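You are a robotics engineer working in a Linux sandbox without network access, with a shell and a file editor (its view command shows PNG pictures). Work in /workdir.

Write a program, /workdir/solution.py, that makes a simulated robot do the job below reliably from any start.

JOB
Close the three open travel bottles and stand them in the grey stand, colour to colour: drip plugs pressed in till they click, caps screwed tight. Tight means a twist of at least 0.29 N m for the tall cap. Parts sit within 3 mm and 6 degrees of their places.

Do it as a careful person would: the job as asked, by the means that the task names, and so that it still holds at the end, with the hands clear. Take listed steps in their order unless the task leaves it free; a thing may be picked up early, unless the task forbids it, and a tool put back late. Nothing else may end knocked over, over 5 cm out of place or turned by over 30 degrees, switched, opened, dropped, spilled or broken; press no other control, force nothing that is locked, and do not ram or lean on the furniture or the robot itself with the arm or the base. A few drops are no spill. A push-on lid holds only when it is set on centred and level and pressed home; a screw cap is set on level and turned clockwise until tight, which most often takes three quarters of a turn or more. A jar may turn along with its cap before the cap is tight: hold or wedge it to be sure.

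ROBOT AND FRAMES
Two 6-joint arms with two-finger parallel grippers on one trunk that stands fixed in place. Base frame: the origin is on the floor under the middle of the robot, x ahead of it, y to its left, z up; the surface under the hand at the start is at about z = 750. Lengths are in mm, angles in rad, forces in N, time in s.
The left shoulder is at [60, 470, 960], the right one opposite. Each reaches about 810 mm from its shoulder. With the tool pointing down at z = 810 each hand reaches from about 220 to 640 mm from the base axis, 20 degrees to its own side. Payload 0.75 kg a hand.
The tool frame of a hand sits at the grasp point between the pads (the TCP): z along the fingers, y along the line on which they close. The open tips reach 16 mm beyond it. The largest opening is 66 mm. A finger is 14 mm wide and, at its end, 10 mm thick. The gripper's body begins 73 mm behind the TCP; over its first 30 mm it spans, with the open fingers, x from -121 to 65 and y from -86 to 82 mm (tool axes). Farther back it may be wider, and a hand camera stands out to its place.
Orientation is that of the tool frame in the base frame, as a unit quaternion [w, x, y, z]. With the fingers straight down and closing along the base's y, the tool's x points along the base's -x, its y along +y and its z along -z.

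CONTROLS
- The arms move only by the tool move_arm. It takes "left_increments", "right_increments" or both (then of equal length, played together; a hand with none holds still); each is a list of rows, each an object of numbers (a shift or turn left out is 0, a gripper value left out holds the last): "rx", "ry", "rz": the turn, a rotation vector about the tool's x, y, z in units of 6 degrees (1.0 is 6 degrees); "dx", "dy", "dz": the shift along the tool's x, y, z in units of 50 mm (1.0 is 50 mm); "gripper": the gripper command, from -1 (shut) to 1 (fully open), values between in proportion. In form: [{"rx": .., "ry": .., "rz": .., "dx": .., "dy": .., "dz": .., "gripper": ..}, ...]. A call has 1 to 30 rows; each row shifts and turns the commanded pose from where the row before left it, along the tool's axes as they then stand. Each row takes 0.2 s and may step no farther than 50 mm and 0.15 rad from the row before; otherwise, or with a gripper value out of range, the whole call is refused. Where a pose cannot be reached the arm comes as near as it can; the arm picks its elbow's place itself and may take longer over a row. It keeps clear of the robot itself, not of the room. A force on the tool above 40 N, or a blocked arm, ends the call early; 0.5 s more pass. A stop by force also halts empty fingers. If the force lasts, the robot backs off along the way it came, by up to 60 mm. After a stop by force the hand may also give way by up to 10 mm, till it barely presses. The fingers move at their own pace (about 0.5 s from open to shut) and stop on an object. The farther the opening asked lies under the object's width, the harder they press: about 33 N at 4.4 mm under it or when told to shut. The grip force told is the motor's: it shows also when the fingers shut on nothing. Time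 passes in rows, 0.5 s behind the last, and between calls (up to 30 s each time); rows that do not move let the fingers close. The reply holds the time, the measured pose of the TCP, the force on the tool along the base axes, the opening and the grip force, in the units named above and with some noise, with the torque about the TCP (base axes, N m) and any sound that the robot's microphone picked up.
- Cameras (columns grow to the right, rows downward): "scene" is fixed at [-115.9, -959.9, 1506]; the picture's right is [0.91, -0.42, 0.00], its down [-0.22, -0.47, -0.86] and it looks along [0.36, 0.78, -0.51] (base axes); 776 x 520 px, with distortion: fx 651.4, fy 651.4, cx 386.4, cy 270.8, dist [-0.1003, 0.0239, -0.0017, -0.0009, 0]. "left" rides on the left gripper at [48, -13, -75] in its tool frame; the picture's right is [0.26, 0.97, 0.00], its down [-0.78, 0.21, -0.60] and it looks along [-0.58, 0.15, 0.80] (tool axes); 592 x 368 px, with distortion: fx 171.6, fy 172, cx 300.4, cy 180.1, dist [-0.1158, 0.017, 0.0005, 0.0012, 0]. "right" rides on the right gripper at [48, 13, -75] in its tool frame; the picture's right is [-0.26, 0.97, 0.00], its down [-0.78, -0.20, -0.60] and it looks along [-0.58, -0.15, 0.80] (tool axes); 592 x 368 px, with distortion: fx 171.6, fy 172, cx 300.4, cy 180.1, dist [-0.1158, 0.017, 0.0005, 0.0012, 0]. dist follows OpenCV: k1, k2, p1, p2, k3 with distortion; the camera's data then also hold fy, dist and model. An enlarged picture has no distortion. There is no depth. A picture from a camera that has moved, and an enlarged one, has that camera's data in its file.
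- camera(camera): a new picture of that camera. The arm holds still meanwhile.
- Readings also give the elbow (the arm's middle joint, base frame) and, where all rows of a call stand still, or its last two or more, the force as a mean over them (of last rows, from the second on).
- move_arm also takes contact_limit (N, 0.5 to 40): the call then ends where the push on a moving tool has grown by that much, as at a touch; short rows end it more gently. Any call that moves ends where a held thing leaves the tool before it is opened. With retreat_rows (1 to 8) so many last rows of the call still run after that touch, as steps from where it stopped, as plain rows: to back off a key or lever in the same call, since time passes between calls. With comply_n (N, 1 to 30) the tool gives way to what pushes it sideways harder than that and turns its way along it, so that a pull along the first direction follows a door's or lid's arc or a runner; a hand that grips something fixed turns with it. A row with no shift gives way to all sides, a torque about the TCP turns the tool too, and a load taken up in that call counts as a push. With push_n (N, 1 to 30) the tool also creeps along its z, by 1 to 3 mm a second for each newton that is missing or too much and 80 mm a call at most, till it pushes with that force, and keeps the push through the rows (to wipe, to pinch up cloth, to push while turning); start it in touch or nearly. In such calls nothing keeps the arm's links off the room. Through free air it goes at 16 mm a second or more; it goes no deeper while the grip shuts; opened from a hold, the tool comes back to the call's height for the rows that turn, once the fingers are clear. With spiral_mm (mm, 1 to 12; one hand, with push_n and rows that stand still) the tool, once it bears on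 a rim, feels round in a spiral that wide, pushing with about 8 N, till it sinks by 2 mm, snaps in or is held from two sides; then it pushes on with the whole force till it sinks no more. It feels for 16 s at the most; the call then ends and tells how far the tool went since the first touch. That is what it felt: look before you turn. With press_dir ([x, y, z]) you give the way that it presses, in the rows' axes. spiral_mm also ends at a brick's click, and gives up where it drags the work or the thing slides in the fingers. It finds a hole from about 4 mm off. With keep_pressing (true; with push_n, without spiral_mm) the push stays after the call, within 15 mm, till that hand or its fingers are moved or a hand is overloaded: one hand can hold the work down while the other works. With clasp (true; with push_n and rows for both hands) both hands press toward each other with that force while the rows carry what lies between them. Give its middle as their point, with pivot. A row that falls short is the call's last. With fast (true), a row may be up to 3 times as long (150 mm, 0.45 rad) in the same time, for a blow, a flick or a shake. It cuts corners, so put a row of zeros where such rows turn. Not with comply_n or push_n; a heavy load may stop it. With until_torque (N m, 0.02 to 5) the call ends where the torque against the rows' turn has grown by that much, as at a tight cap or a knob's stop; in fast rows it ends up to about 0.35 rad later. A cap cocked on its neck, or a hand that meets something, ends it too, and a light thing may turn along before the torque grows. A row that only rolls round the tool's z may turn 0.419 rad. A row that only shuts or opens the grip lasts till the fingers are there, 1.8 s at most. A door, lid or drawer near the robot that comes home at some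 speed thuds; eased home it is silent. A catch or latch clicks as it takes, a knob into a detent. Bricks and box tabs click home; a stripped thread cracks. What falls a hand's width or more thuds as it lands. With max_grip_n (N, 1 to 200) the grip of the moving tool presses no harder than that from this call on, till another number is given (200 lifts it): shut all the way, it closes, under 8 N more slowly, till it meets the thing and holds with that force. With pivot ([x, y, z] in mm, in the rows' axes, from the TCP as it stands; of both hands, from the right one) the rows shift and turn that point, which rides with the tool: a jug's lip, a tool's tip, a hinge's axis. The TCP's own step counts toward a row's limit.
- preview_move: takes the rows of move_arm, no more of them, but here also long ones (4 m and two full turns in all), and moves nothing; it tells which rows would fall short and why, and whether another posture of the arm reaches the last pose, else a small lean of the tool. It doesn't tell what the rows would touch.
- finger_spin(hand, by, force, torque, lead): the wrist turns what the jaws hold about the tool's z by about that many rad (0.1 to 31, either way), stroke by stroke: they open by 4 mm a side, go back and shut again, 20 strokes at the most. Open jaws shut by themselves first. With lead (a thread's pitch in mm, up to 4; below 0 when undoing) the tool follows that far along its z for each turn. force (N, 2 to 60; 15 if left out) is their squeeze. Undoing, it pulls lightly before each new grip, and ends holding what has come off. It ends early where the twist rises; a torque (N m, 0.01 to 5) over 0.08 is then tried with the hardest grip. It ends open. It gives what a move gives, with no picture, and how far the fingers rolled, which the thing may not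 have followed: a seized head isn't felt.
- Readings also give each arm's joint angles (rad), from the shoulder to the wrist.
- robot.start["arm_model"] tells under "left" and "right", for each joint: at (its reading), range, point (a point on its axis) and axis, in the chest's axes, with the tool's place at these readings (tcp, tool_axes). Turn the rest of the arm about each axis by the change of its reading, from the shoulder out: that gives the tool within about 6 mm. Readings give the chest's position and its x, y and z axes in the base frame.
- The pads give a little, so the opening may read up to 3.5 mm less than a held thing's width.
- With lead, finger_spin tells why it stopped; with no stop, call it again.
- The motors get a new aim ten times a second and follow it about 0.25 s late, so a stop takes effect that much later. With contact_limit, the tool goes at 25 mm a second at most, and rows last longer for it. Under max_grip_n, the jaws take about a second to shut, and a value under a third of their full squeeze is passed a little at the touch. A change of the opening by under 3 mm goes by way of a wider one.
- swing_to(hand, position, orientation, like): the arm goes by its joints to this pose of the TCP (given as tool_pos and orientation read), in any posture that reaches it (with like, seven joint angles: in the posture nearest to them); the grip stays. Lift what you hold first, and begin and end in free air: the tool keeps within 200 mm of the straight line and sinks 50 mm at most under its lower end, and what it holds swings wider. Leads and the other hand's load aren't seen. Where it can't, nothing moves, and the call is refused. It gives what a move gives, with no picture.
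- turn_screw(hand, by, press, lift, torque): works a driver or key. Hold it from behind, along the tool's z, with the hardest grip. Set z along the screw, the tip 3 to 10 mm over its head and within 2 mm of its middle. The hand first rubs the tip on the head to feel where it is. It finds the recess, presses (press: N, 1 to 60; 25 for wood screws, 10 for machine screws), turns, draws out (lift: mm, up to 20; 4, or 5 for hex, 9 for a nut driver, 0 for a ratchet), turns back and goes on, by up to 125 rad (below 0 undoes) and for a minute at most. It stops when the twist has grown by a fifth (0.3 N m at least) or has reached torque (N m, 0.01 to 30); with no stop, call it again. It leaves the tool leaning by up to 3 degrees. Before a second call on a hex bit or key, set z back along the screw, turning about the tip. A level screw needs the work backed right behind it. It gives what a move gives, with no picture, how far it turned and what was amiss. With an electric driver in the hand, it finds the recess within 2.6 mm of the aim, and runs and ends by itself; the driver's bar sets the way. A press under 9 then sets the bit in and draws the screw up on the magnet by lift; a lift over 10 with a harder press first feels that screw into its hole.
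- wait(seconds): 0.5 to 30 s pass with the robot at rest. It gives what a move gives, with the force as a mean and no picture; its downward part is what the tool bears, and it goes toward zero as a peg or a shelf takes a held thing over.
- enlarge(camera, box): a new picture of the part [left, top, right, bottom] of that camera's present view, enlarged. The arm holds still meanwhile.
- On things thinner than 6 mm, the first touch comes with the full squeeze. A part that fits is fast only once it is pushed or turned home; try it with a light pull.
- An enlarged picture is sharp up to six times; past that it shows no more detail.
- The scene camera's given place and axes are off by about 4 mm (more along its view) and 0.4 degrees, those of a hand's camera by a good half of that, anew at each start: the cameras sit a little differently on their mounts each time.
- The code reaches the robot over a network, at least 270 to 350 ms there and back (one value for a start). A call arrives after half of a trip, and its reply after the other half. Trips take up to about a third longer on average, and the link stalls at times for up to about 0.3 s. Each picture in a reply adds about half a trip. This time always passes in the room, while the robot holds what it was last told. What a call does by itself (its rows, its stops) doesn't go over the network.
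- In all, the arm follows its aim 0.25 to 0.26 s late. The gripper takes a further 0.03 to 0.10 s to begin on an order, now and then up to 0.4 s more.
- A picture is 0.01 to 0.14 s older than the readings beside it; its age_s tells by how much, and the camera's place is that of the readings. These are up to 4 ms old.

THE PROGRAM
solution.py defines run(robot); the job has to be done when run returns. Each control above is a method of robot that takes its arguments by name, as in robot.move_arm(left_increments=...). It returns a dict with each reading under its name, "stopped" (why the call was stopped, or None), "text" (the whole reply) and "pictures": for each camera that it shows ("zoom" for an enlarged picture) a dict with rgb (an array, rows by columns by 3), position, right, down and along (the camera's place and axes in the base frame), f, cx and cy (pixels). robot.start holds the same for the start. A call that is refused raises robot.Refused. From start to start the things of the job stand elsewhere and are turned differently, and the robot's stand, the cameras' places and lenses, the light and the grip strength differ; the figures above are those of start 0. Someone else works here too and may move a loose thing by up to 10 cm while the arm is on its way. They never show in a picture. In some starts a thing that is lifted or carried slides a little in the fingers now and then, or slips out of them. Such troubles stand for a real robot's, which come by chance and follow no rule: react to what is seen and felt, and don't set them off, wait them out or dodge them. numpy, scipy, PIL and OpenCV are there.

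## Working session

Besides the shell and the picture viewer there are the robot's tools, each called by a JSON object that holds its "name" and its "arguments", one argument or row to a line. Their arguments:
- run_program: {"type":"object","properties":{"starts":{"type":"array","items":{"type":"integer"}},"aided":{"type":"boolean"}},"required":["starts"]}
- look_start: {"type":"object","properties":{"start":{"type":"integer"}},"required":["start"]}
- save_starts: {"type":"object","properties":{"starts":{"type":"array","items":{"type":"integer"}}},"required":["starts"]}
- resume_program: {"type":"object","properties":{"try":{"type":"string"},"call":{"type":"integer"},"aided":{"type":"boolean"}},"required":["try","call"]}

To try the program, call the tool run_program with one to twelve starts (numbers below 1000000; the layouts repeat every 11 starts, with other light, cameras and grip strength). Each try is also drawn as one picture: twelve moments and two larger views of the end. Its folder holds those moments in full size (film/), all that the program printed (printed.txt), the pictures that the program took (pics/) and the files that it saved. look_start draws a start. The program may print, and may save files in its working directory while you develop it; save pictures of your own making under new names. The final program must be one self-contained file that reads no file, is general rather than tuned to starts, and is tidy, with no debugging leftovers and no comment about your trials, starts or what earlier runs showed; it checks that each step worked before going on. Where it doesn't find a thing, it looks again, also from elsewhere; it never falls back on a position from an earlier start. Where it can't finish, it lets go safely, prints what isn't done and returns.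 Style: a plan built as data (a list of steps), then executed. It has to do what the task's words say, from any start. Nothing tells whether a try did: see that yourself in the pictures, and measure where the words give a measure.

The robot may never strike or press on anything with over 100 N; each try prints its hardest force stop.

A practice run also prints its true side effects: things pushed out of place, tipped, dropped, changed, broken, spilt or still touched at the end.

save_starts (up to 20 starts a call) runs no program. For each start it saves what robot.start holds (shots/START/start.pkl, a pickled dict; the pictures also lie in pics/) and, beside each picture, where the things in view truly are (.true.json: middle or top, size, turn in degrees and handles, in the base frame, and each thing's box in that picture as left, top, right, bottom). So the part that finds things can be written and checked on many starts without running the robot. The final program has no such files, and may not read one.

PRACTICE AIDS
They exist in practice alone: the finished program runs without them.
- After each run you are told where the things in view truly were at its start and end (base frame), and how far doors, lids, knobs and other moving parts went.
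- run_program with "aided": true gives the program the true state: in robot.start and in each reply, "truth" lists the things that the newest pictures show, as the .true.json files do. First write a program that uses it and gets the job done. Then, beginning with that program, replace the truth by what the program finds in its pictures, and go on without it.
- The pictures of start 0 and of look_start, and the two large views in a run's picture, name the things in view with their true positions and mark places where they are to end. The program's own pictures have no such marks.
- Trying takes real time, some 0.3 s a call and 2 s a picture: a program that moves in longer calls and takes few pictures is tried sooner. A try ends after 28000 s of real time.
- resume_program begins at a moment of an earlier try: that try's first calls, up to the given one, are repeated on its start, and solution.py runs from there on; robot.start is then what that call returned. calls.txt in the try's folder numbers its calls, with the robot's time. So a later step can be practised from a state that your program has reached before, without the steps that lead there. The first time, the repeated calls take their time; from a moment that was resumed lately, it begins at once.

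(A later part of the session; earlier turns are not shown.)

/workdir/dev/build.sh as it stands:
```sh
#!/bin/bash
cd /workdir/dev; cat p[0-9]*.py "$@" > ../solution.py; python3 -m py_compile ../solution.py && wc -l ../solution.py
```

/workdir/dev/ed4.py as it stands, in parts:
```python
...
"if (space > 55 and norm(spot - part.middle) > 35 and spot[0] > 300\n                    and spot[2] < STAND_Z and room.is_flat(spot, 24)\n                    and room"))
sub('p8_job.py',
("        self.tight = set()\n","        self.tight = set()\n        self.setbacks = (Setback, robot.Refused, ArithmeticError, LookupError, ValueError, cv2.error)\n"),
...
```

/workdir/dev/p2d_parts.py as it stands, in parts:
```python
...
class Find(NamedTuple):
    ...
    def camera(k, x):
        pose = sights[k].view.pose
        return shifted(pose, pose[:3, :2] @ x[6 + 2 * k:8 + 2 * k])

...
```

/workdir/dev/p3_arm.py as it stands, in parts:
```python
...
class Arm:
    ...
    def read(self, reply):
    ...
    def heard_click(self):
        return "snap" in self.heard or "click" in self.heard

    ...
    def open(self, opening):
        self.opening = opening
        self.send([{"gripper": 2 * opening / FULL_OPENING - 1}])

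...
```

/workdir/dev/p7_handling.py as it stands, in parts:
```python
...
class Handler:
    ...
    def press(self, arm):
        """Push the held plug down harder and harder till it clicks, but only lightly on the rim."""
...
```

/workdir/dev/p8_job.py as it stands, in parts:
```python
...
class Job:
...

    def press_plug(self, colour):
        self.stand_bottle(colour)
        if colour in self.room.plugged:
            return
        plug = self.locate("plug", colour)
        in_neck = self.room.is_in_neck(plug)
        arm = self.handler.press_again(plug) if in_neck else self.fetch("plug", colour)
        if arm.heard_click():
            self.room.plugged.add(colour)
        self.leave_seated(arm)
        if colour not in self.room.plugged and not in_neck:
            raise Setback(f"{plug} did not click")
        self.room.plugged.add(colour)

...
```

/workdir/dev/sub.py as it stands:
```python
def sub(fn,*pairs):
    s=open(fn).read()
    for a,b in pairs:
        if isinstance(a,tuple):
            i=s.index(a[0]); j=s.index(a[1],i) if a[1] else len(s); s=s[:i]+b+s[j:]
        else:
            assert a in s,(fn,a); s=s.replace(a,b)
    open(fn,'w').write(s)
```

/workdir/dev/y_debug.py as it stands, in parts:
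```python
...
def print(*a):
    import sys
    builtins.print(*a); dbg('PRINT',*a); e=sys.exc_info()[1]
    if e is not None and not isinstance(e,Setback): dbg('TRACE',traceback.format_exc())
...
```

{"name": "resume_program", "arguments": {
  "try": "027_start140",
  "call": 565,
  "aided": true
}}

```text
start 140: the program ran to its end; ended at 937 s after 9 calls; force stops 0; side effects: ts plug pink is still touched; picture: runs/030_start140/film.png
truly, at the start (base frame, mm): blue-banded bottle middle [496.0, 173.0, 802.0], turned -158.0 degrees; pink-banded bottle middle [587.0, -118.0, 796.0], turned 1.0 degrees; green-banded bottle middle [331.0, 264.0, 796.0], turned 8.0 degrees; drip plug middle [312.0, -137.0, 767.0], turned 0.0 degrees; tall cap middle [324.0, -4.0, 772.0], turned -61.0 degrees; drip plug middle [517.0, -296.0, 761.0], turned 75.0 degrees; tall cap middle [536.0, 61.0, 772.0], turned 56.0 degrees; drip plug middle [519.0, -75.0, 767.0], turned 125.0 degrees; tall cap middle [314.0, -184.0, 772.0], turned -105.0 degrees; bottle stand middle [398.0, -11.0, 769.0], turned -90.0 degrees; bottle board middle [433.0, -21.0, 758.0], turned -90.0 degrees; bottle leaflet middle [754.0, -125.0, 883.0], turned -81.0 degrees
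truly, at the end (base frame, mm): blue-banded bottle middle [496.0, 174.0, 802.0], turned -158.0 degrees; pink-banded bottle middle [396.0, -10.0, 820.0], turned -58.0 degrees; green-banded bottle middle [398.0, -68.0, 808.0], turned -104.0 degrees; drip plug middle [312.0, -136.0, 767.0], turned 0.0 degrees; tall cap middle [324.0, -3.0, 772.0], turned -61.0 degrees; drip plug middle [395.0, -10.0, 869.0], turned 106.0 degrees; tall cap middle [536.0, 62.0, 772.0], turned 56.0 degrees; tall cap middle [398.0, -68.0, 856.0], turned 171.0 degrees; bottle stand middle [399.0, -9.0, 769.0], turned -90.0 degrees; bottle board middle [433.0, -20.0, 758.0], turned -90.0 degrees; lens box middle [358.0, 485.0, 759.0], turned -86.0 degrees; wipes box middle [463.0, 480.0, 758.0], turned -95.0 degrees; bottle leaflet middle [754.0, -125.0, 883.0], turned -81.0 degrees
0, 1.0]]
start 929.0 None [387.1, -6.0, 874.9] [1.7, 1.5, 1.5] 11.6 65.9
    {'name': 'pink-banded bottle', 'centre': [399.0, -7.0, 809.0], 'size': [35.0, 35.0, 92.0], 'yaw': -58.0, 'tilt': 1, 'foot_top_z': [763.0, 856.0]}
    {'name': 'drip plug', 'centre': [398.0, -6.0, 859.0], 'size': [22.0, 22.0, 23.0], 'yaw': 107.0, 'tilt': 1, 'foot_top_z': [848.0, 871.0]}
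    {'name': 'drip plug', 'centre': [398.0, -68.0, 858.0], 'size': [22.0, 22.0, 23.0], 'yaw': 124.0, 'tilt': 0, 'foot_top_z': [846.0, 869.0]}
pull 930.9 None [385.8, -7.5, 874.3] [-2.2, -3.2, -1.6] 11.6 65.9
    {'name': 'pink-banded bottle', 'centre': [398.0, -8.0, 810.0], 'size': [35.0, 35.0, 92.0], 'yaw': -58.0, 'tilt': 1, 'foot_top_z': [764.0, 857.0]}
    {'name': 'drip plug', 'centre': [398.0, -8.0, 860.0], 'size': [22.0, 22.0, 23.0], 'yaw': 106.0, 'tilt': 1, 'foot_top_z': [849.0, 872.0]}
    {'name': 'drip plug', 'centre': [398.0, -68.0, 858.0], 'size': [22.0, 22.0, 23.0], 'yaw': 124.0, 'tilt': 0, 'foot_top_z': [846.0, 869.0]}
pull 932.8 None [385.4, -8.3, 875.8] [1.5, 0.2, -3.0] 11.6 65.9
    {'name': 'pink-banded bottle', 'centre': [397.0, -9.0, 811.0], 'size': [35.0, 35.0, 92.0], 'yaw': -58.0, 'tilt': 1, 'foot_top_z': [765.0, 857.0]}
    {'name': 'drip plug', 'centre': [397.0, -9.0, 861.0], 'size': [22.0, 22.0, 23.0], 'yaw': 106.0, 'tilt': 1, 'foot_top_z': [849.0, 872.0]}
    {'name': 'drip plug', 'centre': [398.0, -68.0, 858.0], 'size': [22.0, 22.0, 23.0], 'yaw': 124.0, 'tilt': 0, 'foot_top_z': [846.0, 869.0]}
pull 934.6 None [384.5, -9.1, 880.2] [2.9, 2.7, -2.6] 11.6 65.9
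    {'name': 'pink-banded bottle', 'centre': [397.0, -10.0, 815.0], 'size': [35.0, 35.0, 92.0], 'yaw': -58.0, 'tilt': 1, 'foot_top_z': [769.0, 862.0]}
    {'name': 'drip plug', 'centre': [396.0, -10.0, 865.0], 'size': [22.0, 22.0, 23.0], 'yaw': 106.0, 'tilt': 1, 'foot_top_z': [853.0, 877.0]}
    {'name': 'drip plug', 'centre': [398.0, -68.0, 858.0], 'size': [22.0, 22.0, 23.0], 'yaw': 124.0, 'tilt': 0, 'foot_top_z': [846.0, 869.0]}
pull 936.5 None [382.9, -9.3, 884.8] [1.8, 0.9, -3.5] 11.6 65.9
    {'name': 'pink-banded bottle', 'centre': [396.0, -10.0, 820.0], 'size': [35.0, 35.0, 92.0], 'yaw': -58.0, 'tilt': 2, 'foot_top_z': [773.0, 866.0]}
    {'name': 'drip plug', 'centre': [395.0, -10.0, 869.0], 'size': [22.0, 22.0, 23.0], 'yaw': 106.0, 'tilt': 2, 'foot_top_z': [857.0, 881.0]}
    {'name': 'drip plug', 'centre': [398.0, -68.0, 858.0], 'size': [22.0, 22.0, 23.0], 'yaw': 124.0, 'tilt': 0, 'foot_top_z': [846.0, 869.0]}
```

```bash
cat > /workdir/solution.py <<'E'
def show(tag,r):
    print(tag,r['time'],r.get('heard'),r['right_tool_pos'],r['right_wrist_force'],r['right_width'])
def truth(robot):
    r=robot.camera(camera='right')
    print('    ',r.get('heard'),[(t['name'][:9],t['centre'],t['tilt'],t['foot_top_z']) for t in r.get('truth',[]) if 'pink' in t['name'] or ('plug' in t['name'] and t['centre'][2]>800 and t['centre'][1]>-30)])
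def run(robot):
    show('start',robot.start); truth(robot)
    for k in range(9):
        show('push',robot.move_arm(right_increments=[{'dz':0.03},{'dz':0.03}])); truth(robot)
E
```

```text
(no output)
```

{"name": "resume_program", "arguments": {
  "try": "027_start140",
  "call": 557,
  "aided": true
}}

```text
start 140: the program ran to its end; ended at 935 s after 19 calls; force stops 0; side effects: ts plug pink is still touched; picture: runs/031_start140/film.png
truly, at the start (base frame, mm): blue-banded bottle middle [496.0, 173.0, 802.0], turned -158.0 degrees; pink-banded bottle middle [587.0, -118.0, 796.0], turned 1.0 degrees; green-banded bottle middle [331.0, 264.0, 796.0], turned 8.0 degrees; drip plug middle [312.0, -137.0, 767.0], turned 0.0 degrees; tall cap middle [324.0, -4.0, 772.0], turned -61.0 degrees; drip plug middle [517.0, -296.0, 761.0], turned 75.0 degrees; tall cap middle [536.0, 61.0, 772.0], turned 56.0 degrees; drip plug middle [519.0, -75.0, 767.0], turned 125.0 degrees; tall cap middle [314.0, -184.0, 772.0], turned -105.0 degrees; bottle stand middle [398.0, -11.0, 769.0], turned -90.0 degrees; bottle board middle [433.0, -21.0, 758.0], turned -90.0 degrees; bottle leaflet middle [754.0, -125.0, 883.0], turned -81.0 degrees
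truly, at the end (base frame, mm): blue-banded bottle middle [497.0, 174.0, 802.0], turned -158.0 degrees; pink-banded bottle middle [402.0, -6.0, 809.0], turned -56.0 degrees; green-banded bottle middle [399.0, -68.0, 808.0], turned -104.0 degrees; drip plug middle [312.0, -135.0, 767.0], turned 0.0 degrees; tall cap middle [324.0, -2.0, 772.0], turned -61.0 degrees; drip plug middle [405.0, -3.0, 858.0], turned 107.0 degrees; tall cap middle [536.0, 62.0, 772.0], turned 56.0 degrees; tall cap middle [399.0, -68.0, 856.0], turned 171.0 degrees; bottle stand middle [399.0, -8.0, 769.0], turned -90.0 degrees; bottle board middle [433.0, -19.0, 758.0], turned -90.0 degrees; lens box middle [358.0, 485.0, 759.0], turned -86.0 degrees; wipes box middle [463.0, 480.0, 758.0], turned -95.0 degrees; bottle leaflet middle [754.0, -125.0, 883.0], turned -81.0 degrees
start 917.6 None [388.7, -7.7, 877.2] [3.8, 4.6, 7.3] 11.6
     None [('pink-band', [398.0, -8.0, 808.0], 0, [762.0, 854.0]), ('drip plug', [399.0, -8.0, 860.0], 13, [846.0, 875.0])]
push 919.5 None [388.3, -7.5, 876.3] [0.1, -0.3, 4.4] 11.6
     None [('pink-band', [398.0, -8.0, 808.0], 0, [762.0, 854.0]), ('drip plug', [399.0, -8.0, 860.0], 9, [846.0, 873.0])]
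push 921.3 None [388.7, -7.1, 875.8] [0.5, 1.0, 6.9] 11.6
     None [('pink-band', [398.0, -8.0, 808.0], 1, [762.0, 854.0]), ('drip plug', [400.0, -7.0, 859.0], 9, [845.0, 873.0])]
push 923.2 None [389.6, -6.5, 875.6] [0.9, -1.2, 8.3] 11.6
     None [('pink-band', [399.0, -7.0, 808.0], 1, [762.0, 855.0]), ('drip plug', [400.0, -6.0, 859.0], 8, [845.0, 872.0])]
push 925.0 None [391.0, -6.0, 875.0] [2.3, 1.7, 11.8] 11.6
     None [('pink-band', [400.0, -7.0, 808.0], 2, [762.0, 855.0]), ('drip plug', [402.0, -6.0, 858.0], 7, [845.0, 872.0])]
push 926.9 None [391.4, -5.4, 875.1] [0.5, -0.9, 12.4] 11.6
     None [('pink-band', [400.0, -7.0, 808.0], 3, [762.0, 855.0]), ('drip plug', [402.0, -5.0, 858.0], 6, [845.0, 872.0])]
push 928.7 snap [392.4, -5.3, 874.5] [-1.5, -3.4, 14.1] 11.6
     None [('pink-band', [401.0, -7.0, 809.0], 3, [762.0, 856.0]), ('drip plug', [403.0, -5.0, 858.0], 4, [846.0, 870.0])]
push 930.5 None [392.8, -5.1, 874.4] [-2.3, -3.9, 15.6] 11.6
     None [('pink-band', [401.0, -7.0, 809.0], 4, [762.0, 856.0]), ('drip plug', [404.0, -5.0, 858.0], 4, [846.0, 870.0])]
push 932.4 None [393.5, -4.3, 874.2] [-2.7, -3.7, 17.3] 11.7
     None [('pink-band', [401.0, -6.0, 809.0], 5, [761.0, 856.0]), ('drip plug', [404.0, -4.0, 858.0], 4, [846.0, 871.0])]
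push 934.2 None [394.4, -3.7, 874.2] [-3.7, -6.8, 19.0] 11.6
     None [('pink-band', [402.0, -6.0, 809.0], 5, [761.0, 856.0]), ('drip plug', [405.0, -3.0, 858.0], 4, [846.0, 871.0])]
```

```bash
cd /workdir/dev; cat s5.py; cd ../runs; awk '/STEP stand the pink/,/STEP press the pink/' 029_start140/debug.txt | grep -v swing | cut -c1-190 | head -70
```

```text
import glob,re,sys,collections
rows=[]
for f in sorted(glob.glob('/workdir/runs/02[0346]_*/debug.txt')):
    cur=None
    for l in open(f):
        m=re.search(r'PLAN toward_seat the (\w+) (\w+) (\w+) g(\d+f?) h(\S+) lean (\d+)',l)
        if m: cur=dict(f=f.split('/')[3],kind=m[2],col=m[1],side=m[3],g=m[4],sinks=[],ups=[],n=0); rows.append(cur)
        if cur is None: continue
        m=re.search(r'(line_up|sink) -> rise (\S+) F \[(.*?)\] off \[(.*?)\]',l)
        if m: cur['ups' if m[1]=='line_up' else 'sinks'].append((float(m[2]),[float(x) for x in m[4].split()],[float(x) for x in m[3].split()]))
for kind in('bottle','plug','cap'):
    r=[x for x in rows if x['kind']==kind and x['ups']]
    print(kind,len(r),sorted(collections.Counter(len(x['ups']) for x in r).items()))
    by=collections.defaultdict(list)
    for x in r: by[x['g']].append(len(x['ups']))
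    print('  ',{g:(len(v),sum(k>1 for k in v)) for g,v in sorted(by.items())})
for x in rows:
    if x['kind']=='bottle' and len(x['ups'])>1: print(x['f'],x['col'],x['side'],x['g'],' | '.join(f"up{u[1]} -> {s[0]} {s[1]} F{s[2]}" for u,s in zip(x['ups'],x['sinks'])))
[287 492] STEP stand the pink bottle in its hole
[290 492] PLAN toward_seat the pink bottle right g30 h0.0 lean 30 hd 30 c 0.0+0.7 to [393.4 -26.7 762. ] g30 sweep 0 []
[292 506]   go  close_in
[293 508]       go r n6 z 898.3 e [ 0.8 -1.5 -1.7] [-0.4  0.2 -0.2] F [ 1.3  0.8 -1.5]
[294 511]       go r n9 z 912.4 e [ 1.3 -2.5  1.3] [ 0.1 -0.3  0.4] F [-3.8 -1.6  0.7]
[296 515]       go r n5 z 898.6 e [-1.1  1.  -1.4] [0.1 0.  0.2] F [-3.9 -2.8  0.1]
[297 517]       go r n4 z 869.3 e [-0.6  1.3  0.8] [0.1 0.3 0.1] F [-1.   0.9  1.2]
[298 517]   fit r 0.95 d [0.1 0.4 0.3] the pink bottle at [ 581.9 -134.6  796.3] tilt 0.5 az -2 | err [-0.1 -0.2  0.3] tilt 0 yaw 1
[299 520]       go r n8 z 812.7 e [ 0.9  1.1 -0.3] [ 0.2 -0.2  0.1] F [-5.4 -3.   1.6]
[300 520]   fit r 0.94 d [-0.1 -0.1  0.2] the pink bottle at [ 581.7 -134.8  796.5] tilt 0.5 az -2 | err [-0.2 -0.4  0.5] tilt 0 yaw 1
[301 523]       go r n2 z 805.8 e [0.2 0.3 0.3] [ 0.2  0.1 -0.3] F [-6.  -4.4  0.4]
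[302 524]       go r n2 z 800.1 e [0.2 0.7 0.9] [0.1 0.  0.1] F [-4.4 -3.1  1. ]
[303 526]     shut r 34.1 32.0
[305 528]   load 0.95/1 dfoot [-0.1 -0.2  0.3] dtilt 0.1 w 34.1 the pink bottle at [ 581.  -133.8  842. ] tilt 0.8 az 30 | err [ 0.1 -0.5  0. ] tilt 0 yaw 2
[309 536]   load 0.97/1 dfoot [ 0.1 -0.1  0.2] dtilt 0.1 w 34.2 the pink bottle at [393.5 -27.4 853.8] tilt 0.5 az 12 | err [1.1 0.3 0.8] tilt 0 yaw -59
[310 536]   seat [394.7 -25.4 762. ] stand [394.7 -25.4] 89.9
[310 536]   go  line_up
[311 539]       go r n2 z 859.4 e [1.9 1.9 2.4] [ 0.7 -0.2  0.1] F [-1.  -1.7  0.6]
[312 541]       go r n4 z 845.2 e [-1.1 -0.1 -0.8] [ 0.1  0.2 -0. ] F [0.  0.9 0.5]
[313 542]       go r n2 z 837.1 e [-2.  -2.1 -4.9] [-0.8  0.6 -0. ] F [-3.3 -6.9  0.3]
[314 544]       go r n2 z 838.0 e [-0.9 -1.1 -0.5] [-0.2  0.2  0.1] F [ 0.3 -1.  -2.9]
[315 545]       go r n2 z 837.1 e [0.4 1.1 2.1] [0.4 0.  0.2] F [-2.7 -4.2  0.5]
[316 547]       go r n3 z 855.5 e [-0.4 -0.  -1.5] [ 0.  -0.  -0.1] F [-0.3  0.8 -2.8]
[317 548]       go r n3 z 843.9 e [ 1.1 -0.2 -2.1] [-0.2 -0.3 -0.2] F [0.5 1.3 1.1]
[318 550]       go r n2 z 839.4 e [-0.5 -0.4 -2.6] [-0.1  0.1 -0.5] F [-1.4 -0.2  1.1]
[319 551]       go r n2 z 834.5 e [-1.  -0.7 -4. ] [-0.1  0.3  0.2] F [0.4 2.2 0.6]
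[320 553]       go r n2 z 832.8 e [-0.5 -0.8 -2.2] [-0.1  0.  -0. ] F [0.5 0.6 1. ]
[321 554]       go r n3 z 857.5 e [-1.1 -1.1  0.5] [-0.1  0.3 -0.3] F [ 0.8  0.7 -3.4]
[322 556]       go r n3 z 843.0 e [-1.5 -3.4 -3. ] [-0.6  0.2 -0.3] F [1.2 2.1 0.2]
[323 557]       go r n2 z 837.8 e [-1.8 -4.2 -4.2] [-0.9  0.3 -0.5] F [-3.  -6.7  1.2]
[324 559]       go r n2 z 836.3 e [-0.7 -2.  -2.2] [-0.5  0.1  0.1] F [ 3.7  6.  -1.7]
[325 560]       go r n2 z 835.8 e [-0.1  0.2  0.8] [ 0.3  0.  -0.1] F [-3.1 -6.7 -0.3]
[325 560]    line_up -> rise 23.8 F [-3.1 -6.7 -0.3] off [-0.1  0.4]
[325 560]   go  sink
[326 562]       go r n2 z 832.1 e [0.8 2.2 1.6] [ 0.5 -0.2  0. ] F [-2.1 -3.1  1.1]
[327 563]       go r n2 z 829.3 e [0.5 0.8 3.3] [ 0.  -0.3 -0. ] F [-5.5 -7.9  3. ]
[328 565]       go r n2 z 829.1 e [0.7 0.8 7.6] [ 0.1 -0.5  0.2] F [ -6.9 -10.3   7.5]
[328 565]    sink -> rise 17.1 F [ -6.9 -10.3   7.5] off [1.1 0.9]
[332 570]   load 0.92/1 dfoot [-0.1 -0.1  0.3] dtilt 0.2 w 33.8 the pink bottle at [393.2 -26.2 854.8] tilt 0.4 az -22 | err [-0.5 -1.8 -0.2] tilt 0 yaw -59
[333 570]   seat [394.8 -25.1 762. ] stand [394.8 -25.1] 89.9
[333 570]   go  line_up
[334 573]       go r n2 z 858.2 e [1.5 0.2 0.9] [ 0.1 -0.3 -0.4] F [-2.6 -5.2  0.9]
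[335 575]       go r n3 z 846.2 e [ 0.2 -0.3  0. ] [-0.2 -0.  -0.1] F [ 0.5 -1.5  0.3]
[336 576]       go r n2 z 842.3 e [0.3 0.2 0.1] [-0.1  0.   0.3] F [1.  0.8 1.6]
[337 577]       go r n2 z 840.0 e [0.2 0.4 1.3] [-0.   0.   0.2] F [0.1 0.7 1.1]
[338 579]       go r n2 z 834.0 e [-0.1 -0.4 -1.3] [ 0.2 -0.1 -0.1] F [0.2 1.5 0.4]
[338 579]    line_up -> rise 21.7 F [0.2 1.5 0.4] off [-0.1 -0.2]
[338 579]   go  sink
[339 580]       go r n2 z 830.1 e [-0.5 -1.4 -0.6] [ 0.  -0.1 -0.2] F [0.9 1.3 0.7]
[340 581]       go r n2 z 827.8 e [-0.4 -1.4  1.6] [-0.2 -0.  -0.1] F [-2.5 -3.   3.2]
[341 582]       go r n2 z 821.3 e [-0.  -1.  -0.4] [-0.3  0.  -0.1] F [-0.7 -1.2  1. ]
[342 584]       go r n2 z 816.8 e [-0.3 -0.7 -0.4] [-0.3 -0.  -0. ] F [-1.2 -1.4  1.3]
[343 585]       go r n2 z 813.5 e [-0.  -0.6  0.8] [-0.   0.  -0.1] F [0.4 1.1 1.5]
[344 586]       go r n2 z 811.9 e [ 0.3 -0.   3.7] [ 0.1 -0.1 -0. ] F [-0.5 -0.2  4.7]
[345 588]       go r n2 z 811.8 e [0.7 0.1 8.1] [ 0.  -0.3  0.1] F [-2.1 -2.6  7.9]
[345 588]    sink -> rise -0.4 F [-2.1 -2.6  7.9] off [1.  0.1]
[345 588]   go  let_go
[348 593]       go r n9 z 882.3 e [-0.9 -0.1  2.1] [ 0.2 -0.1  0.1] F [ 0.1  1.  -2.2]
[349 593]   fit r 1.00 d [-0.1  0.8  1.2] the pink bottle at [395.4 -24.4 808.8] tilt 0.4 az -64 | err [-0.5 -1.3  0.8] tilt 0 yaw -58
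[349 593] STEP press the pink drip plug in till it clicks
```

```bash
cd /workdir/dev; python3 - <<'E'
from sub import sub
sub('p8_job.py',('''    def press_plug(self, colour):
''','''    def press_plug(self, colour):
        """A plug is home on its click, or else when it sits flush after a second, fresh press."""
'''),('if colour not in self.room.plugged and not in_neck:','if not arm.heard_click() and not in_neck:'))
E
sed -i 's/02\[0346\]_/02[03469]_/' s5.py; python3 s5.py | cut -c1-330; cat p6_grips.py
```

```text
bottle 93 [(1, 80), (2, 10), (3, 3)]
   {'0': (33, 5), '15': (19, 4), '30': (26, 2), '45': (12, 1), '55': (3, 1)}
plug 81 [(1, 81)]
   {'0': (24, 0), '15': (36, 0), '15f': (1, 0), '30': (11, 0), '42': (3, 0), '52': (6, 0)}
cap 81 [(1, 72), (2, 7), (3, 2)]
   {'0': (14, 0), '15': (29, 4), '15f': (2, 0), '30': (18, 0), '45': (1, 1), '45f': (3, 1), '60f': (8, 1), '75f': (6, 2)}
023_start71 green left 0 up[0.4, -0.1] -> 16.1 [1.6, -0.1] F[0.3, -0.3, 11.4] | up[0.1, -0.0] -> 0.3 [0.4, -0.4] F[-1.0, 1.5, 6.6]
023_start77 green left 15 up[-0.1, -0.6] -> 19.3 [1.4, -2.5] F[3.2, -5.8, 1.4] | up[0.0, -0.5] -> 1.0 [0.2, -0.3] F[-2.6, 3.3, 6.4]
023_start77 blue left 45 up[0.2, 0.2] -> 15.9 [0.3, -1.5] F[-3.2, 1.9, 7.9] | up[-0.3, -0.2] -> 15.8 [0.3, -2.1] F[-1.6, 2.3, 8.7] | up[-0.1, -0.1] -> -0.3 [-0.3, -1.2] F[-2.6, 3.9, 10.4]
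023_start78 green right 0 up[0.2, 0.4] -> 15.8 [0.7, 0.5] F[-1.7, -3.1, 13.4] | up[0.2, -0.3] -> 0.0 [0.6, -0.1] F[-1.2, -1.8, 11.0]
023_start80 pink left 30 up[-0.1, -0.1] -> 16.1 [0.6, -1.1] F[-3.1, 4.4, 8.6] | up[-0.1, -0.2] -> 0.3 [0.7, -0.0] F[-1.0, 0.4, 5.0]
023_start82 green left 0 up[0.3, -0.1] -> 16.0 [0.8, -1.1] F[-0.1, -1.2, 12.2] | up[0.3, -0.2] -> 0.3 [0.4, -0.4] F[0.9, 0.2, 8.8]
023_start85 pink right 15 up[0.0, -0.6] -> 20.7 [2.4, 3.3] F[-1.8, -3.0, 4.4] | up[-0.2, -1.2] -> 1.4 [0.1, 0.7] F[2.1, 3.4, 10.2]
023_start87 pink left 0 up[-0.1, 0.5] -> 15.9 [0.9, -0.1] F[-1.7, 2.0, 13.7] | up[0.4, -0.3] -> 0.2 [-0.4, 0.1] F[0.1, 0.8, 8.6]
024_start88 green right 0 up[-0.2, 0.9] -> 15.9 [0.4, 0.5] F[-1.5, -2.4, 11.3] | up[0.3, -1.1] -> 16.0 [0.1, 0.5] F[-2.6, -1.6, 9.4] | up[0.2, 0.2] -> 0.1 [0.6, 0.6] F[-0.3, -1.9, 7.2]
024_start89 blue left 15 up[0.3, -0.5] -> 18.9 [1.2, -1.6] F[3.8, -5.9, -0.1] | up[0.0, -0.1] -> 1.1 [0.3, -0.9] F[-1.9, 1.0, 6.8]
026_start106 pink left 55 up[-0.3, -0.0] -> 18.2 [-0.3, -0.9] F[1.0, -1.2, 2.4] | up[-0.0, -0.2] -> 15.9 [0.9, -2.5] F[-0.5, 0.6, 8.6] | up[-0.5, 0.1] -> 0.0 [0.1, -1.3] F[-5.0, 2.5, 4.4]
026_start117 blue right 15 up[-0.0, 0.0] -> 18.6 [0.8, 0.9] F[0.1, -2.3, 4.6] | up[-0.8, 1.1] -> 1.2 [0.9, -0.1] F[-2.5, -3.2, 6.4]
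029_start140 pink right 30 up[-0.1, 0.4] -> 17.1 [1.1, 0.9] F[-6.9, -10.3, 7.5] | up[-0.1, -0.2] -> -0.4 [1.0, 0.1] F[-2.1, -2.6, 7.9]


# ---------------------------------------------------------------- choosing grips

LEAST_GAP = 4.0
LIFT = {"bottle": 48.0, "plug": 34.0, "cap": 42.0}
SLANTS = {"bottle": (0, 15, 30, 45, 55, 64, 70, 74), "plug": (0, 15, 30, 42, 52, 66, 72, 78, 90, 105, 117, 135, 155),
          "cap": (0, 15, 30, 45, 60, 75, 90, 110, 135, 160)}
# Heights at which a bottle is taken, with their costs: a low grip leaves it the most room to slide.
BOTTLE_HEIGHTS = ((42, 0.0), (50, 0.35), (57, 0.65))
MOST_FITTING_SLANT = {"bottle": 75 * DEG, "plug": 55 * DEG, "cap": 80 * DEG}
RELEASE_LEAN = 23 * DEG
STROKE_STEP = 15 * DEG
NOZZLE_WIDTH, FLANGE_WIDTH = 11.4, 21.0


@dataclass(eq=False)
class Grip:
    """A hold on a part: the tool's slant to the part's axis and its pose in the part's frame."""
    slant: float
    pose: np.ndarray
    opening: float
    width: float
    cost: float = 0.0

    def on(self, part, turn):
        """The tool's pose when this grip is taken from a side, counted from the lower side."""
        axes = rot_z(bearing(part.axis)) @ rot_y(part.tilt) if part.tilt > 0.2 else turn_onto(UP, part.axis)
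        return frame(axes @ rot_z(turn), part.foot) @ self.pose


def grip_at(height, bite, slant, opening, width, flipped=False, cost=0.0):
    axes = hand_axes(0, slant, np.pi * flipped)
    return Grip(slant, frame(axes, UP * height - axes @ [TIP_X, 0, TIP_Z - bite]), opening, width, cost)


@lru_cache(None)
def grips_for(kind):
    """The grips for a kind of part, but for those from which the camera would miss a bottle's band."""
    grips = []
    for degrees, flipped in itertools.product(SLANTS[kind], (False, True)):
        slant = degrees * DEG
        if flipped and degrees <= (60 if kind == "bottle" else 0):
            continue
        if kind == "bottle":
            grips += [grip_at(height, 8 + 5 * np.sin(slant), slant, 52, 34, flipped, cost)
                      for height, cost in BOTTLE_HEIGHTS]
        elif kind == "cap":
            grips.append(grip_at(21, 8, slant, 46, 27.6, flipped))
        elif slant < MOST_FITTING_SLANT["plug"]:
            height = 10.7 + 4 * np.cos(slant) + 7.3 * np.sin(slant)
            grips.append(grip_at(height, 4, slant, 28, NOZZLE_WIDTH, flipped))
        else:
            grips.append(grip_at(8.8, 5, slant, 38, FLANGE_WIDTH, flipped))
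    return grips


HOLDING_GRIPS = (grip_at(42, 13, 74 * DEG, 50, 34), grip_at(38, 13, 68 * DEG, 50, 34))
TURNING_GRIPS = tuple(grip_at(23, 7, slant * DEG, 44, 27.6) for slant in (0, 10, 20, 30, 40))


def backed_off(tool, part):
    """The pose from which the open fingers close in on a part, and to which they return."""
    depth = TIP_Z - carry(inverse(tool), part.points())[:, 2].min()
    return shifted(tool, UP * 8 - tool[:3, 2] * (depth + 12))


def aligned(tool, part, target):
    """The tool's pose that takes a part along to a target's place and axis with the least turn."""
    turn = turn_onto(part.axis, target.axis)
    return frame(turn @ tool[:3, :3], target.middle + turn @ (tool[:3, 3] - part.middle))


def lies_nose_down(part):
    return part.kind == "plug" and part.tilt > 90 * DEG


def strain(path):
    """How awkward postures are: a stretched elbow, a straight wrist, a hand rolled far."""
    _, _, elbow, swivel, wrist, roll = abs(np.array(path)).T
    return (2 * max(0, 0.9 - elbow.min()) + 4 * max(0, 0.45 - wrist.min())
            + 0.2 * swivel.max() ** 2 + 0.07 * roll.max() ** 2)


@dataclass(eq=False)
class Reach:
    """One arm's grip on a part in one pose, the pose above it, and the loose parts in its way."""
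    arm: Arm
    grip: Grip
    part: Part
    tool: np.ndarray
    above: np.ndarray
    joints: np.ndarray
    cost: float
    points: np.ndarray = None
    blockers: tuple = ()


@dataclass(eq=False)
class Move:
    """Two reaches that belong together: both ends of a carry, or the holding and the turning hand."""
    first: Reach
    second: Reach
    cost: float
    sweep: float = 0.0

    @property
    def blockers(self):
        return self.first.blockers + self.second.blockers


@lru_cache(None)
def hands_gap(side, holding, turning, steps):
    """The room between the two hands on one bottle, with one turned by so many steps from the other."""
    other = SIDES[1 - SIDES.index(side)]
    tool = frame(rot_z(steps * STROKE_STEP), UP * (SEAT_HEIGHT["cap"] - THREAD_DEPTH)) @ turning.pose
    return Hand(side, 36).distance(holding.pose, carry(tool, Hand(other, turning.opening).skin)).min()


class Planner:
    """Works out which arm takes a part by which grip, and where a part can be put down meanwhile."""

    BLOCKER_COST, STOPOVER_COST, FAILURE_COST = 5.0, 2.0, 0.6

    def __init__(self, mover):
        self.mover, self.arms, self.room = mover, mover.arms, mover.room
        self.failures = Counter()

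    def reach(self, arm, grip, part, turn, lift=0.0):
        """A reach, not yet checked for room, if the arm can close in, back off and lift."""
        tool = grip.on(part, turn)
        if tool[2, 2] > (-0.2 if self.room.is_loose(part) else 0.05) or abs(tool[2, 1]) > 0.45:
            return None
        path, poses = [], [shifted(tool, UP * lift)] * (lift > 0) + [backed_off(tool, part), tool]
        for pose in poses:
            path.append(arm.true.solve(pose, 0.3))
            if path[-1] is None:
                return None
        wrist = np.array(path)[:, 4]
        if abs(np.diff(path, axis=0)).max() > 0.9 or (wrist.min() < 0.13 and wrist.max() > -0.13):
            return None
        return Reach(arm, grip, part, tool, poses[0], path[0], strain(path) + 2 * tool[2, 1] ** 2
                     + grip.cost + self.FAILURE_COST * self.failures[arm, grip, part.key])

    def has_room(self, reach, poses):
        """Add what the things around cost to a reach; the fingertips may all but touch the table."""
        skin = Hand(reach.arm.side, reach.grip.opening).skin
        reach.points = np.concatenate([carry(pose, skin) for pose in poses])
        tips = np.tile(skin[:, 2] > TIP_Z - 10, len(poses))
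        if self.room.fixed_clearance(reach.points + np.outer(tips, UP * 5)) < LEAST_GAP:
            return False
        gaps = self.room.gaps(reach.points + np.outer(tips, UP * 3))
        reach.blockers = tuple(part for part, space in gaps.items() if space < LEAST_GAP)
        reach.cost += self.BLOCKER_COST * len(reach.blockers) + sum(
            (12 - space) / 8 for space in gaps.values() if LEAST_GAP <= space < 12)
        return all(map(self.room.is_loose, reach.blockers))

    def reaches(self, choices, most_slant=np.pi, least_slant=0.0):
        """The best reach for a part in any of these poses, for each arm and grip that has one."""
        best, kind = {}, choices[0].kind
        grips = [grip for grip in grips_for(kind) if least_slant <= grip.slant < most_slant]
        for key in itertools.product(self.arms.values(), grips):
            found = [self.reach(*key, part, turn, LIFT[kind])
                     for part in choices for turn in np.arange(24) * STROKE_STEP]
            for reach in sorted(filter(None, found), key=lambda reach: reach.cost):
                if key in best and reach.cost >= best[key].cost:
                    break
                back = backed_off(reach.tool, reach.part)
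                poses = [reach.above, reach.tool, blend(reach.tool, back, 0.5), back]
                if self.has_room(reach, poses) and (key not in best or reach.cost < best[key].cost):
                    best[key] = reach
        return best

    def link(self, here, there):
        """The cheapest move with one grip for both ends and a way between them, or None."""
        moves = []
        for first, second in ((here[key], there[key]) for key in here if key in there):
            lean = max(angle_between(reach.tool[:3, 2], -UP) for reach in (first, second))
            wrist_flips = first.joints[4] * second.joints[4] < 0
            moves.append(Move(first, second, first.cost + second.cost + (lean / 0.95) ** 2 + wrist_flips))
        for move in sorted(moves, key=lambda move: move.cost)[:8]:
            first, load = move.first, move.first.part.moved(inverse(move.first.tool))
            if move.blockers or self.mover.route(first.arm, first.joints, move.second.joints,
                                                 first.grip.width, load, alone=True) is not None:
                return move
        return None

    def free_spots(self, part, keep_clear=np.zeros((0, 3))):
        """Level spots away from other things, handy for the arms and not far from the part."""
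        room, rated = self.room, []
        low = keep_clear[keep_clear[:, 2] < BOARD_Z + part.length + 25]
        patch = np.r_[circle(12) * 30, circle(6) * 12] + UP * 12
        for along, sideways in itertools.product(range(-260, 261, 20), range(-190, 131, 20)):
            spot = room.stand.centre + rot_z(room.stand.heading) @ [along, sideways, 0]
            spot[2] = room.level_at(spot)
            space = min([90] + [norm((other.middle - spot)[:2]) for other in room.parts.values()])
            if (space > 55 and norm(spot - part.middle) > 35 and spot[0] > 300
                    and spot[2] < STAND_Z and room.is_flat(spot, 24)
                    and room.fixed_clearance(spot + patch) > 5
                    and not (np.linalg.norm((low - spot)[:, :2], axis=1) < 34).any()):
                stretch = min(arm.distance_to(spot) for arm in self.arms.values())
                rated.append((norm(spot - part.middle) / 400 + max(0, stretch - 480) / 50 - space / 60, spot))
        spots = []
        for _, spot in sorted(rated, key=lambda pair: pair[0]):
            if all(norm(spot - other) > 70 for other in spots):
                spots.append(spot)
        return spots

    def stopovers(self, part, spots):
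        """Poses in which a part could be left on free spots: standing, or lying with its top toward an arm."""
        for spot in () if lies_nose_down(part) else spots[:5]:
            yield resting(*part.key, spot, spot[2])
        for turn, spot in itertools.product((180, 130, 230, 80, 280), spots[:3]) if part.tilt > 45 * DEG else ():
            heading = min(self.arms.values(), key=lambda arm: arm.distance_to(spot)).heading_to(spot)
            yield resting(*part.key, spot, spot[2], LYING_TILT[part.kind], heading + turn * DEG)

    def goals(self, part, spots):
        """Reaches for a part's seat; a lying plug is first stood on the table, where it rights itself."""
        if lies_nose_down(part):
            return self.reaches([resting(*part.key, spot, spot[2], RELEASE_LEAN, bearing(way))
                                 for spot in spots[:4] for way in circle(12)], 80 * DEG, 60 * DEG)
        return self.reaches([self.room.seat(*part.key)], MOST_FITTING_SLANT[part.kind])

    def toward_seat(self, part):
        """The move that takes a part to its seat, or to a spot from which that is easier."""
        with self.room.without(part):
            spots = self.free_spots(part)
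            here, there = self.reaches([part]), self.goals(part, spots)
            best = self.link(here, there)
            least = best.cost if best else np.inf
            for stop in self.stopovers(part, spots) if least > 3.5 else ():
                via = self.reaches([stop])
                first = self.link(here, via)
                second = first and self.link(via, there)
                if second and first.cost + second.cost + self.STOPOVER_COST < least:
                    best, least = first, first.cost + second.cost + self.STOPOVER_COST
                    if second.cost < 3 and first.second.cost < 1.5:
                        break
        if best is None:
            self.room.doubted.add(part.key)
            raise Setback(f"no grip brings {part} to its place")
        return best

    def regrip(self, part):
        """The easiest reach from above for a part where it is."""
        with self.room.without(part):
            found = self.reaches([part], MOST_FITTING_SLANT[part.kind]).values()
        if not any(not reach.blockers for reach in found):
            raise Setback(f"no grip reaches {part}")
        return min((reach for reach in found if not reach.blockers), key=lambda reach: reach.cost + reach.grip.slant)

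    def aside(self, part, keep_clear):
        """A move that takes a part out of the way of the points."""
        with self.room.without(part):
            here, moves = self.reaches([part]), []
            for stop in self.stopovers(part, self.free_spots(part, keep_clear)):
                moves += filter(None, [self.link(here, self.reaches([stop]))])
                if len(moves) > 2:
                    break
        if not moves:
            self.room.doubted.add(part.key)
            raise Setback(f"{part} is in the way and cannot be moved")
        return min(moves, key=lambda move: move.cost)

    def parking(self, arm):
        """A reach that leaves an arm's load on a free spot, posed as it was before it was taken."""
        grip, part = arm.origin.grip, arm.origin.part
        for spot in self.free_spots(arm.carried)[:8]:
            stops = [resting(*part.key, spot, spot[2], part.tilt, bearing(way)) for way in circle(8)]
            reach = self.reaches(stops, grip.slant + DEG, grip.slant).get((arm, grip))
            if reach and not reach.blockers and (
                    self.mover.route(arm, arm.joints, reach.joints, arm.width, arm.load) is not None):
                return reach
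        raise Setback(f"there is no place to put {part} down")

    def around(self, arm, grip, part):
        """The reaches with room for a grip on a standing part, by their number of steps round it."""
        with self.room.without(part):
            found = {k: self.reach(arm, grip, part, k * STROKE_STEP) for k in range(24)}
            return {k: reach for k, reach in found.items()
                    if reach and self.has_room(reach, [reach.above, blend(reach.above, reach.tool, 0.5), reach.tool])}

    def strokes(self, hold, side, turns, start):
        """The clockwise strokes from one reach on a cap that keep clear of the holding hand, with their costs."""
        stroke, space = [], 18.0
        for place in ((start - back) % 24 for back in range(7)):
            if place not in turns:
                break
            turn = turns[place]
            space = min(space, hands_gap(hold.arm.side, hold.grip, turn.grip, (place - side) % 24))
            stroke = stroke + [turn]
            if len(stroke) > 2 and space > 7:
                sweep = (len(stroke) - 1) * STROKE_STEP
                cost = hold.cost + max(reach.cost for reach in stroke) + turn.grip.slant * 2 + 2 / sweep - space / 7
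                yield Move(hold, stroke[0], cost, sweep), stroke

    def screwing(self, bottle, cap):
        """One hand's hold on the bottle and the other's clockwise stroke on the cap."""
        moves = []
        for holder in self.arms.values():
            worker = self.mover.other(holder)
            holds = [item for grip in HOLDING_GRIPS for item in self.around(holder, grip, bottle.stood_up()).items()]
            for turns in (self.around(worker, grip, cap.stood_up()) for grip in TURNING_GRIPS):
                for (side, hold), start in itertools.product(holds, turns):
                    moves += self.strokes(hold, side, turns, start)
        for move, stroke in sorted(moves, key=lambda pair: pair[0].cost):
            holder, worker = move.first.arm, move.second.arm
            path, held = [worker.solve(turn.tool) for turn in stroke], holder.solve(move.first.tool)
            if steady(path, 0.6) and all(gap_to_arm(body_points(worker, q, 44), holder, held, 36) > 6 for q in path):
                return move
        raise Setback(f"the two hands find no room together at {bottle}")
```

```bash
cd /workdir/dev; ./build.sh; python3 -m pyflakes ../solution.py 2>&1 | head; awk 'length>120' ../solution.py | wc -l; python3 -c "import ast;ast.parse(open('/workdir/solution.py').read())"; mkdir -p old/v26; cp p*.py ../solution.py old/v26/; diff old/v25/solution.py ../solution.py | head -220
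```

```text
2658 ../solution.py
python3.13: No module named pyflakes
0
785a786
> STEEP_LOOK = 66 * DEG
896,900c897,898
<     def tint(self, colour, points):
<         """How fully points show a colour (0 to 1), and which of them are in plain view."""
<         pixels = self.view.project(points)
<         plain = uncovered(self.view, pixels, self.covers) & ~self.view.is_black(pixels)
<         return np.clip(2 * self.view.sample(colour, pixels, 0) / TINT_LEVEL[colour] - 1, 0, 1), plain
---
>     def tint(self, kind, colour, points):
>         """How fully parts at these points show their colour (0 to 1), and which are in plain view.
902,904c900,908
<     def near_side(self, kind, points):
<         """Where colour shows for parts at these points: a bottle has it on its wall only."""
<         return points + unit((self.view.eye - points) * [1, 1, 0]) * (BAND[2] if kind == "bottle" else 0)
---
>         A bottle has its colour on its wall only, so it may show none to a look from above.
>         """
>         sightlines = unit(self.view.eye - points)
>         pixels = self.view.project(points + unit(sightlines * [1, 1, 0]) * BAND[2] * (kind == "bottle"))
>         tint = np.clip(2 * self.view.sample(colour, pixels, 0) / TINT_LEVEL[colour] - 1, 0, 1)
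>         plain = uncovered(self.view, pixels, self.covers) & ~self.view.is_black(pixels)
>         if kind == "bottle":
>             plain &= (tint > 0) | (sightlines[..., 2] < np.sin(STEEP_LOOK))
>         return tint, plain
908,910c912,913
<         spot = self.near_side(part.kind, colour_middle(part))
<         tint, plain = self.tint(part.colour, spot + block(*[(-3, 0, 3)] * 3))
<         return tint[plain].mean() > 0.4 if plain.mean() > 0.7 else None
---
>         tint, plain = self.tint(part.kind, part.colour, colour_middle(part) + block(*[(-3, 0, 3)] * 3))
>         return bool(tint[plain].mean() > 0.4) if plain.mean() > 0.7 else None
1038c1041
<         tint, plain = sight.tint(colour, sight.near_side(kind, ground))
---
>         tint, plain = sight.tint(kind, colour, ground)
1496c1499,1500
< TABLE_VIEWS = ((-90, 190, 1090, 15, 0), (20, 260, 1020, 5, 25), (-60, 130, 1000, 22, -15), (90, 200, 1060, -8, 60))
---
> TABLE_VIEWS = ((-90, 190, 1090, 15, 0), (20, 260, 1020, 5, 25), (-160, 140, 980, 25, 25),
>                (-60, 130, 1000, 22, -15), (90, 200, 1060, -8, 60))
1614a1619,1642
>     def visits(self, point, bearings, far):
>         """Have a hand's camera look down aslant at a point, along one bearing after another; yields its arm."""
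>         for toward in bearings:
>             eye = point + far * unit(UP - level(toward))
>             arms = sorted(self.arms.values(), key=lambda arm: arm.distance_to(eye))
>             for swing, arm in itertools.product((0, 35, -35), arms):
>                 axes = hand_axes(toward + swing * DEG, 28 * DEG)
>                 joints = arm.true.solve(frame(axes, eye - axes @ arm.mount[:3, 3]), 0.35)
>                 if joints is None or self.mover.clearance(arm, joints, FULL_OPENING, alone=True) < 12:
>                     continue
>                 self.mover.rest(self.mover.other(arm))
>                 if self.mover.route(arm, arm.joints, joints, FULL_OPENING) is not None:
>                     self.mover.travel(arm, joints, FULL_OPENING)
>                     yield arm
>                     break
> 
>     def walk_around(self, point, margin):
>         """Enlarged pictures of a point, which the hands go and take from up to three sides."""
>         sights = []
>         for arm in itertools.islice(self.visits(point, np.array([-45, 45, 0, -90, 90]) * DEG, 270), 3):
>             view = arm.look(point, margin)
>             sights.append(Sight(view, self.covers(view, arm), 1.5))
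>         return sights
> 
1619a1648,1659
>     def rounds(self, first):
>         """Pictures of the table, with a way to look closer: post by post, and in the end all of them together."""
>         from_hands = []
>         for post in range(len(TABLE_VIEWS) + 1):
>             self.take_posts(first + post)
>             if not self.scene_aimed:
>                 self.aim_scene()
>             *hands, scene = (sight for sight, _ in self.overview())
>             from_hands += hands
>             yield hands + [scene], self.all_cameras
>         yield from_hands + [scene], self.walk_around
> 
1621c1661
<         """Look for parts, given by kind and colour, from post after post till all are made out.
---
>         """Look for parts, given by kind and colour, round after round till all are made out.
1631,1635c1671
<         for post in range(len(TABLE_VIEWS) + 1):
<             self.take_posts(first + post)
<             if not self.scene_aimed:
<                 self.aim_scene()
<             overview = [sight for sight, _ in self.overview()]
---
>         for count, (overview, look_closer) in enumerate(self.rounds(first)):
1638c1674
<                 finds = self.search_table(colour, kinds, overview, post > 0)
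---
>                 finds = self.search_table(colour, kinds, overview, look_closer, count > 0)
1644c1680
<             if min(scores.values()) > (GOOD_MATCH if post < 2 else POOR_MATCH):
---
>             if min(scores.values()) > (GOOD_MATCH if count < 2 else POOR_MATCH):
1650c1686
<     def search_table(self, colour, kinds, overview, also_fallen):
---
>     def search_table(self, colour, kinds, overview, look_closer, also_fallen):
1665c1701
<                 sights = self.all_cameras(spot, 32)
---
>                 sights = look_closer(spot, 32)
1698,1707c1734,1735
<         angles = itertools.product((0, 20, -20, 35, -35), (0, 180), (0, 35, -35))
<         for (off, end, swing), arm in itertools.product(angles, self.arms.values()):
<             toward = bearing(cap.axis) + (end + off) * DEG
<             axes = hand_axes(toward + swing * DEG, 28 * DEG)
<             eye = cap.middle + 180 * unit(UP - level(toward))
<             joints = arm.true.solve(frame(axes, eye - axes @ arm.mount[:3, 3]), 0.35)
<             if joints is None or self.mover.clearance(arm, joints, FULL_OPENING, alone=True) < 12:
<                 continue
<             self.mover.rest(self.mover.other(arm))
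<             self.mover.travel(arm, joints, FULL_OPENING)
---
>         bearings = [bearing(cap.axis) + (end + off) * DEG for off in (0, 20, -20, 35, -35) for end in (0, 180)]
>         for arm in self.visits(cap.middle, bearings, 180):
2573a2602
>         """A plug is home on its click, or else when it sits flush after a second, fresh press."""
2583c2612
<         if colour not in self.room.plugged and not in_neck:
---
>         if not arm.heard_click() and not in_neck:
```

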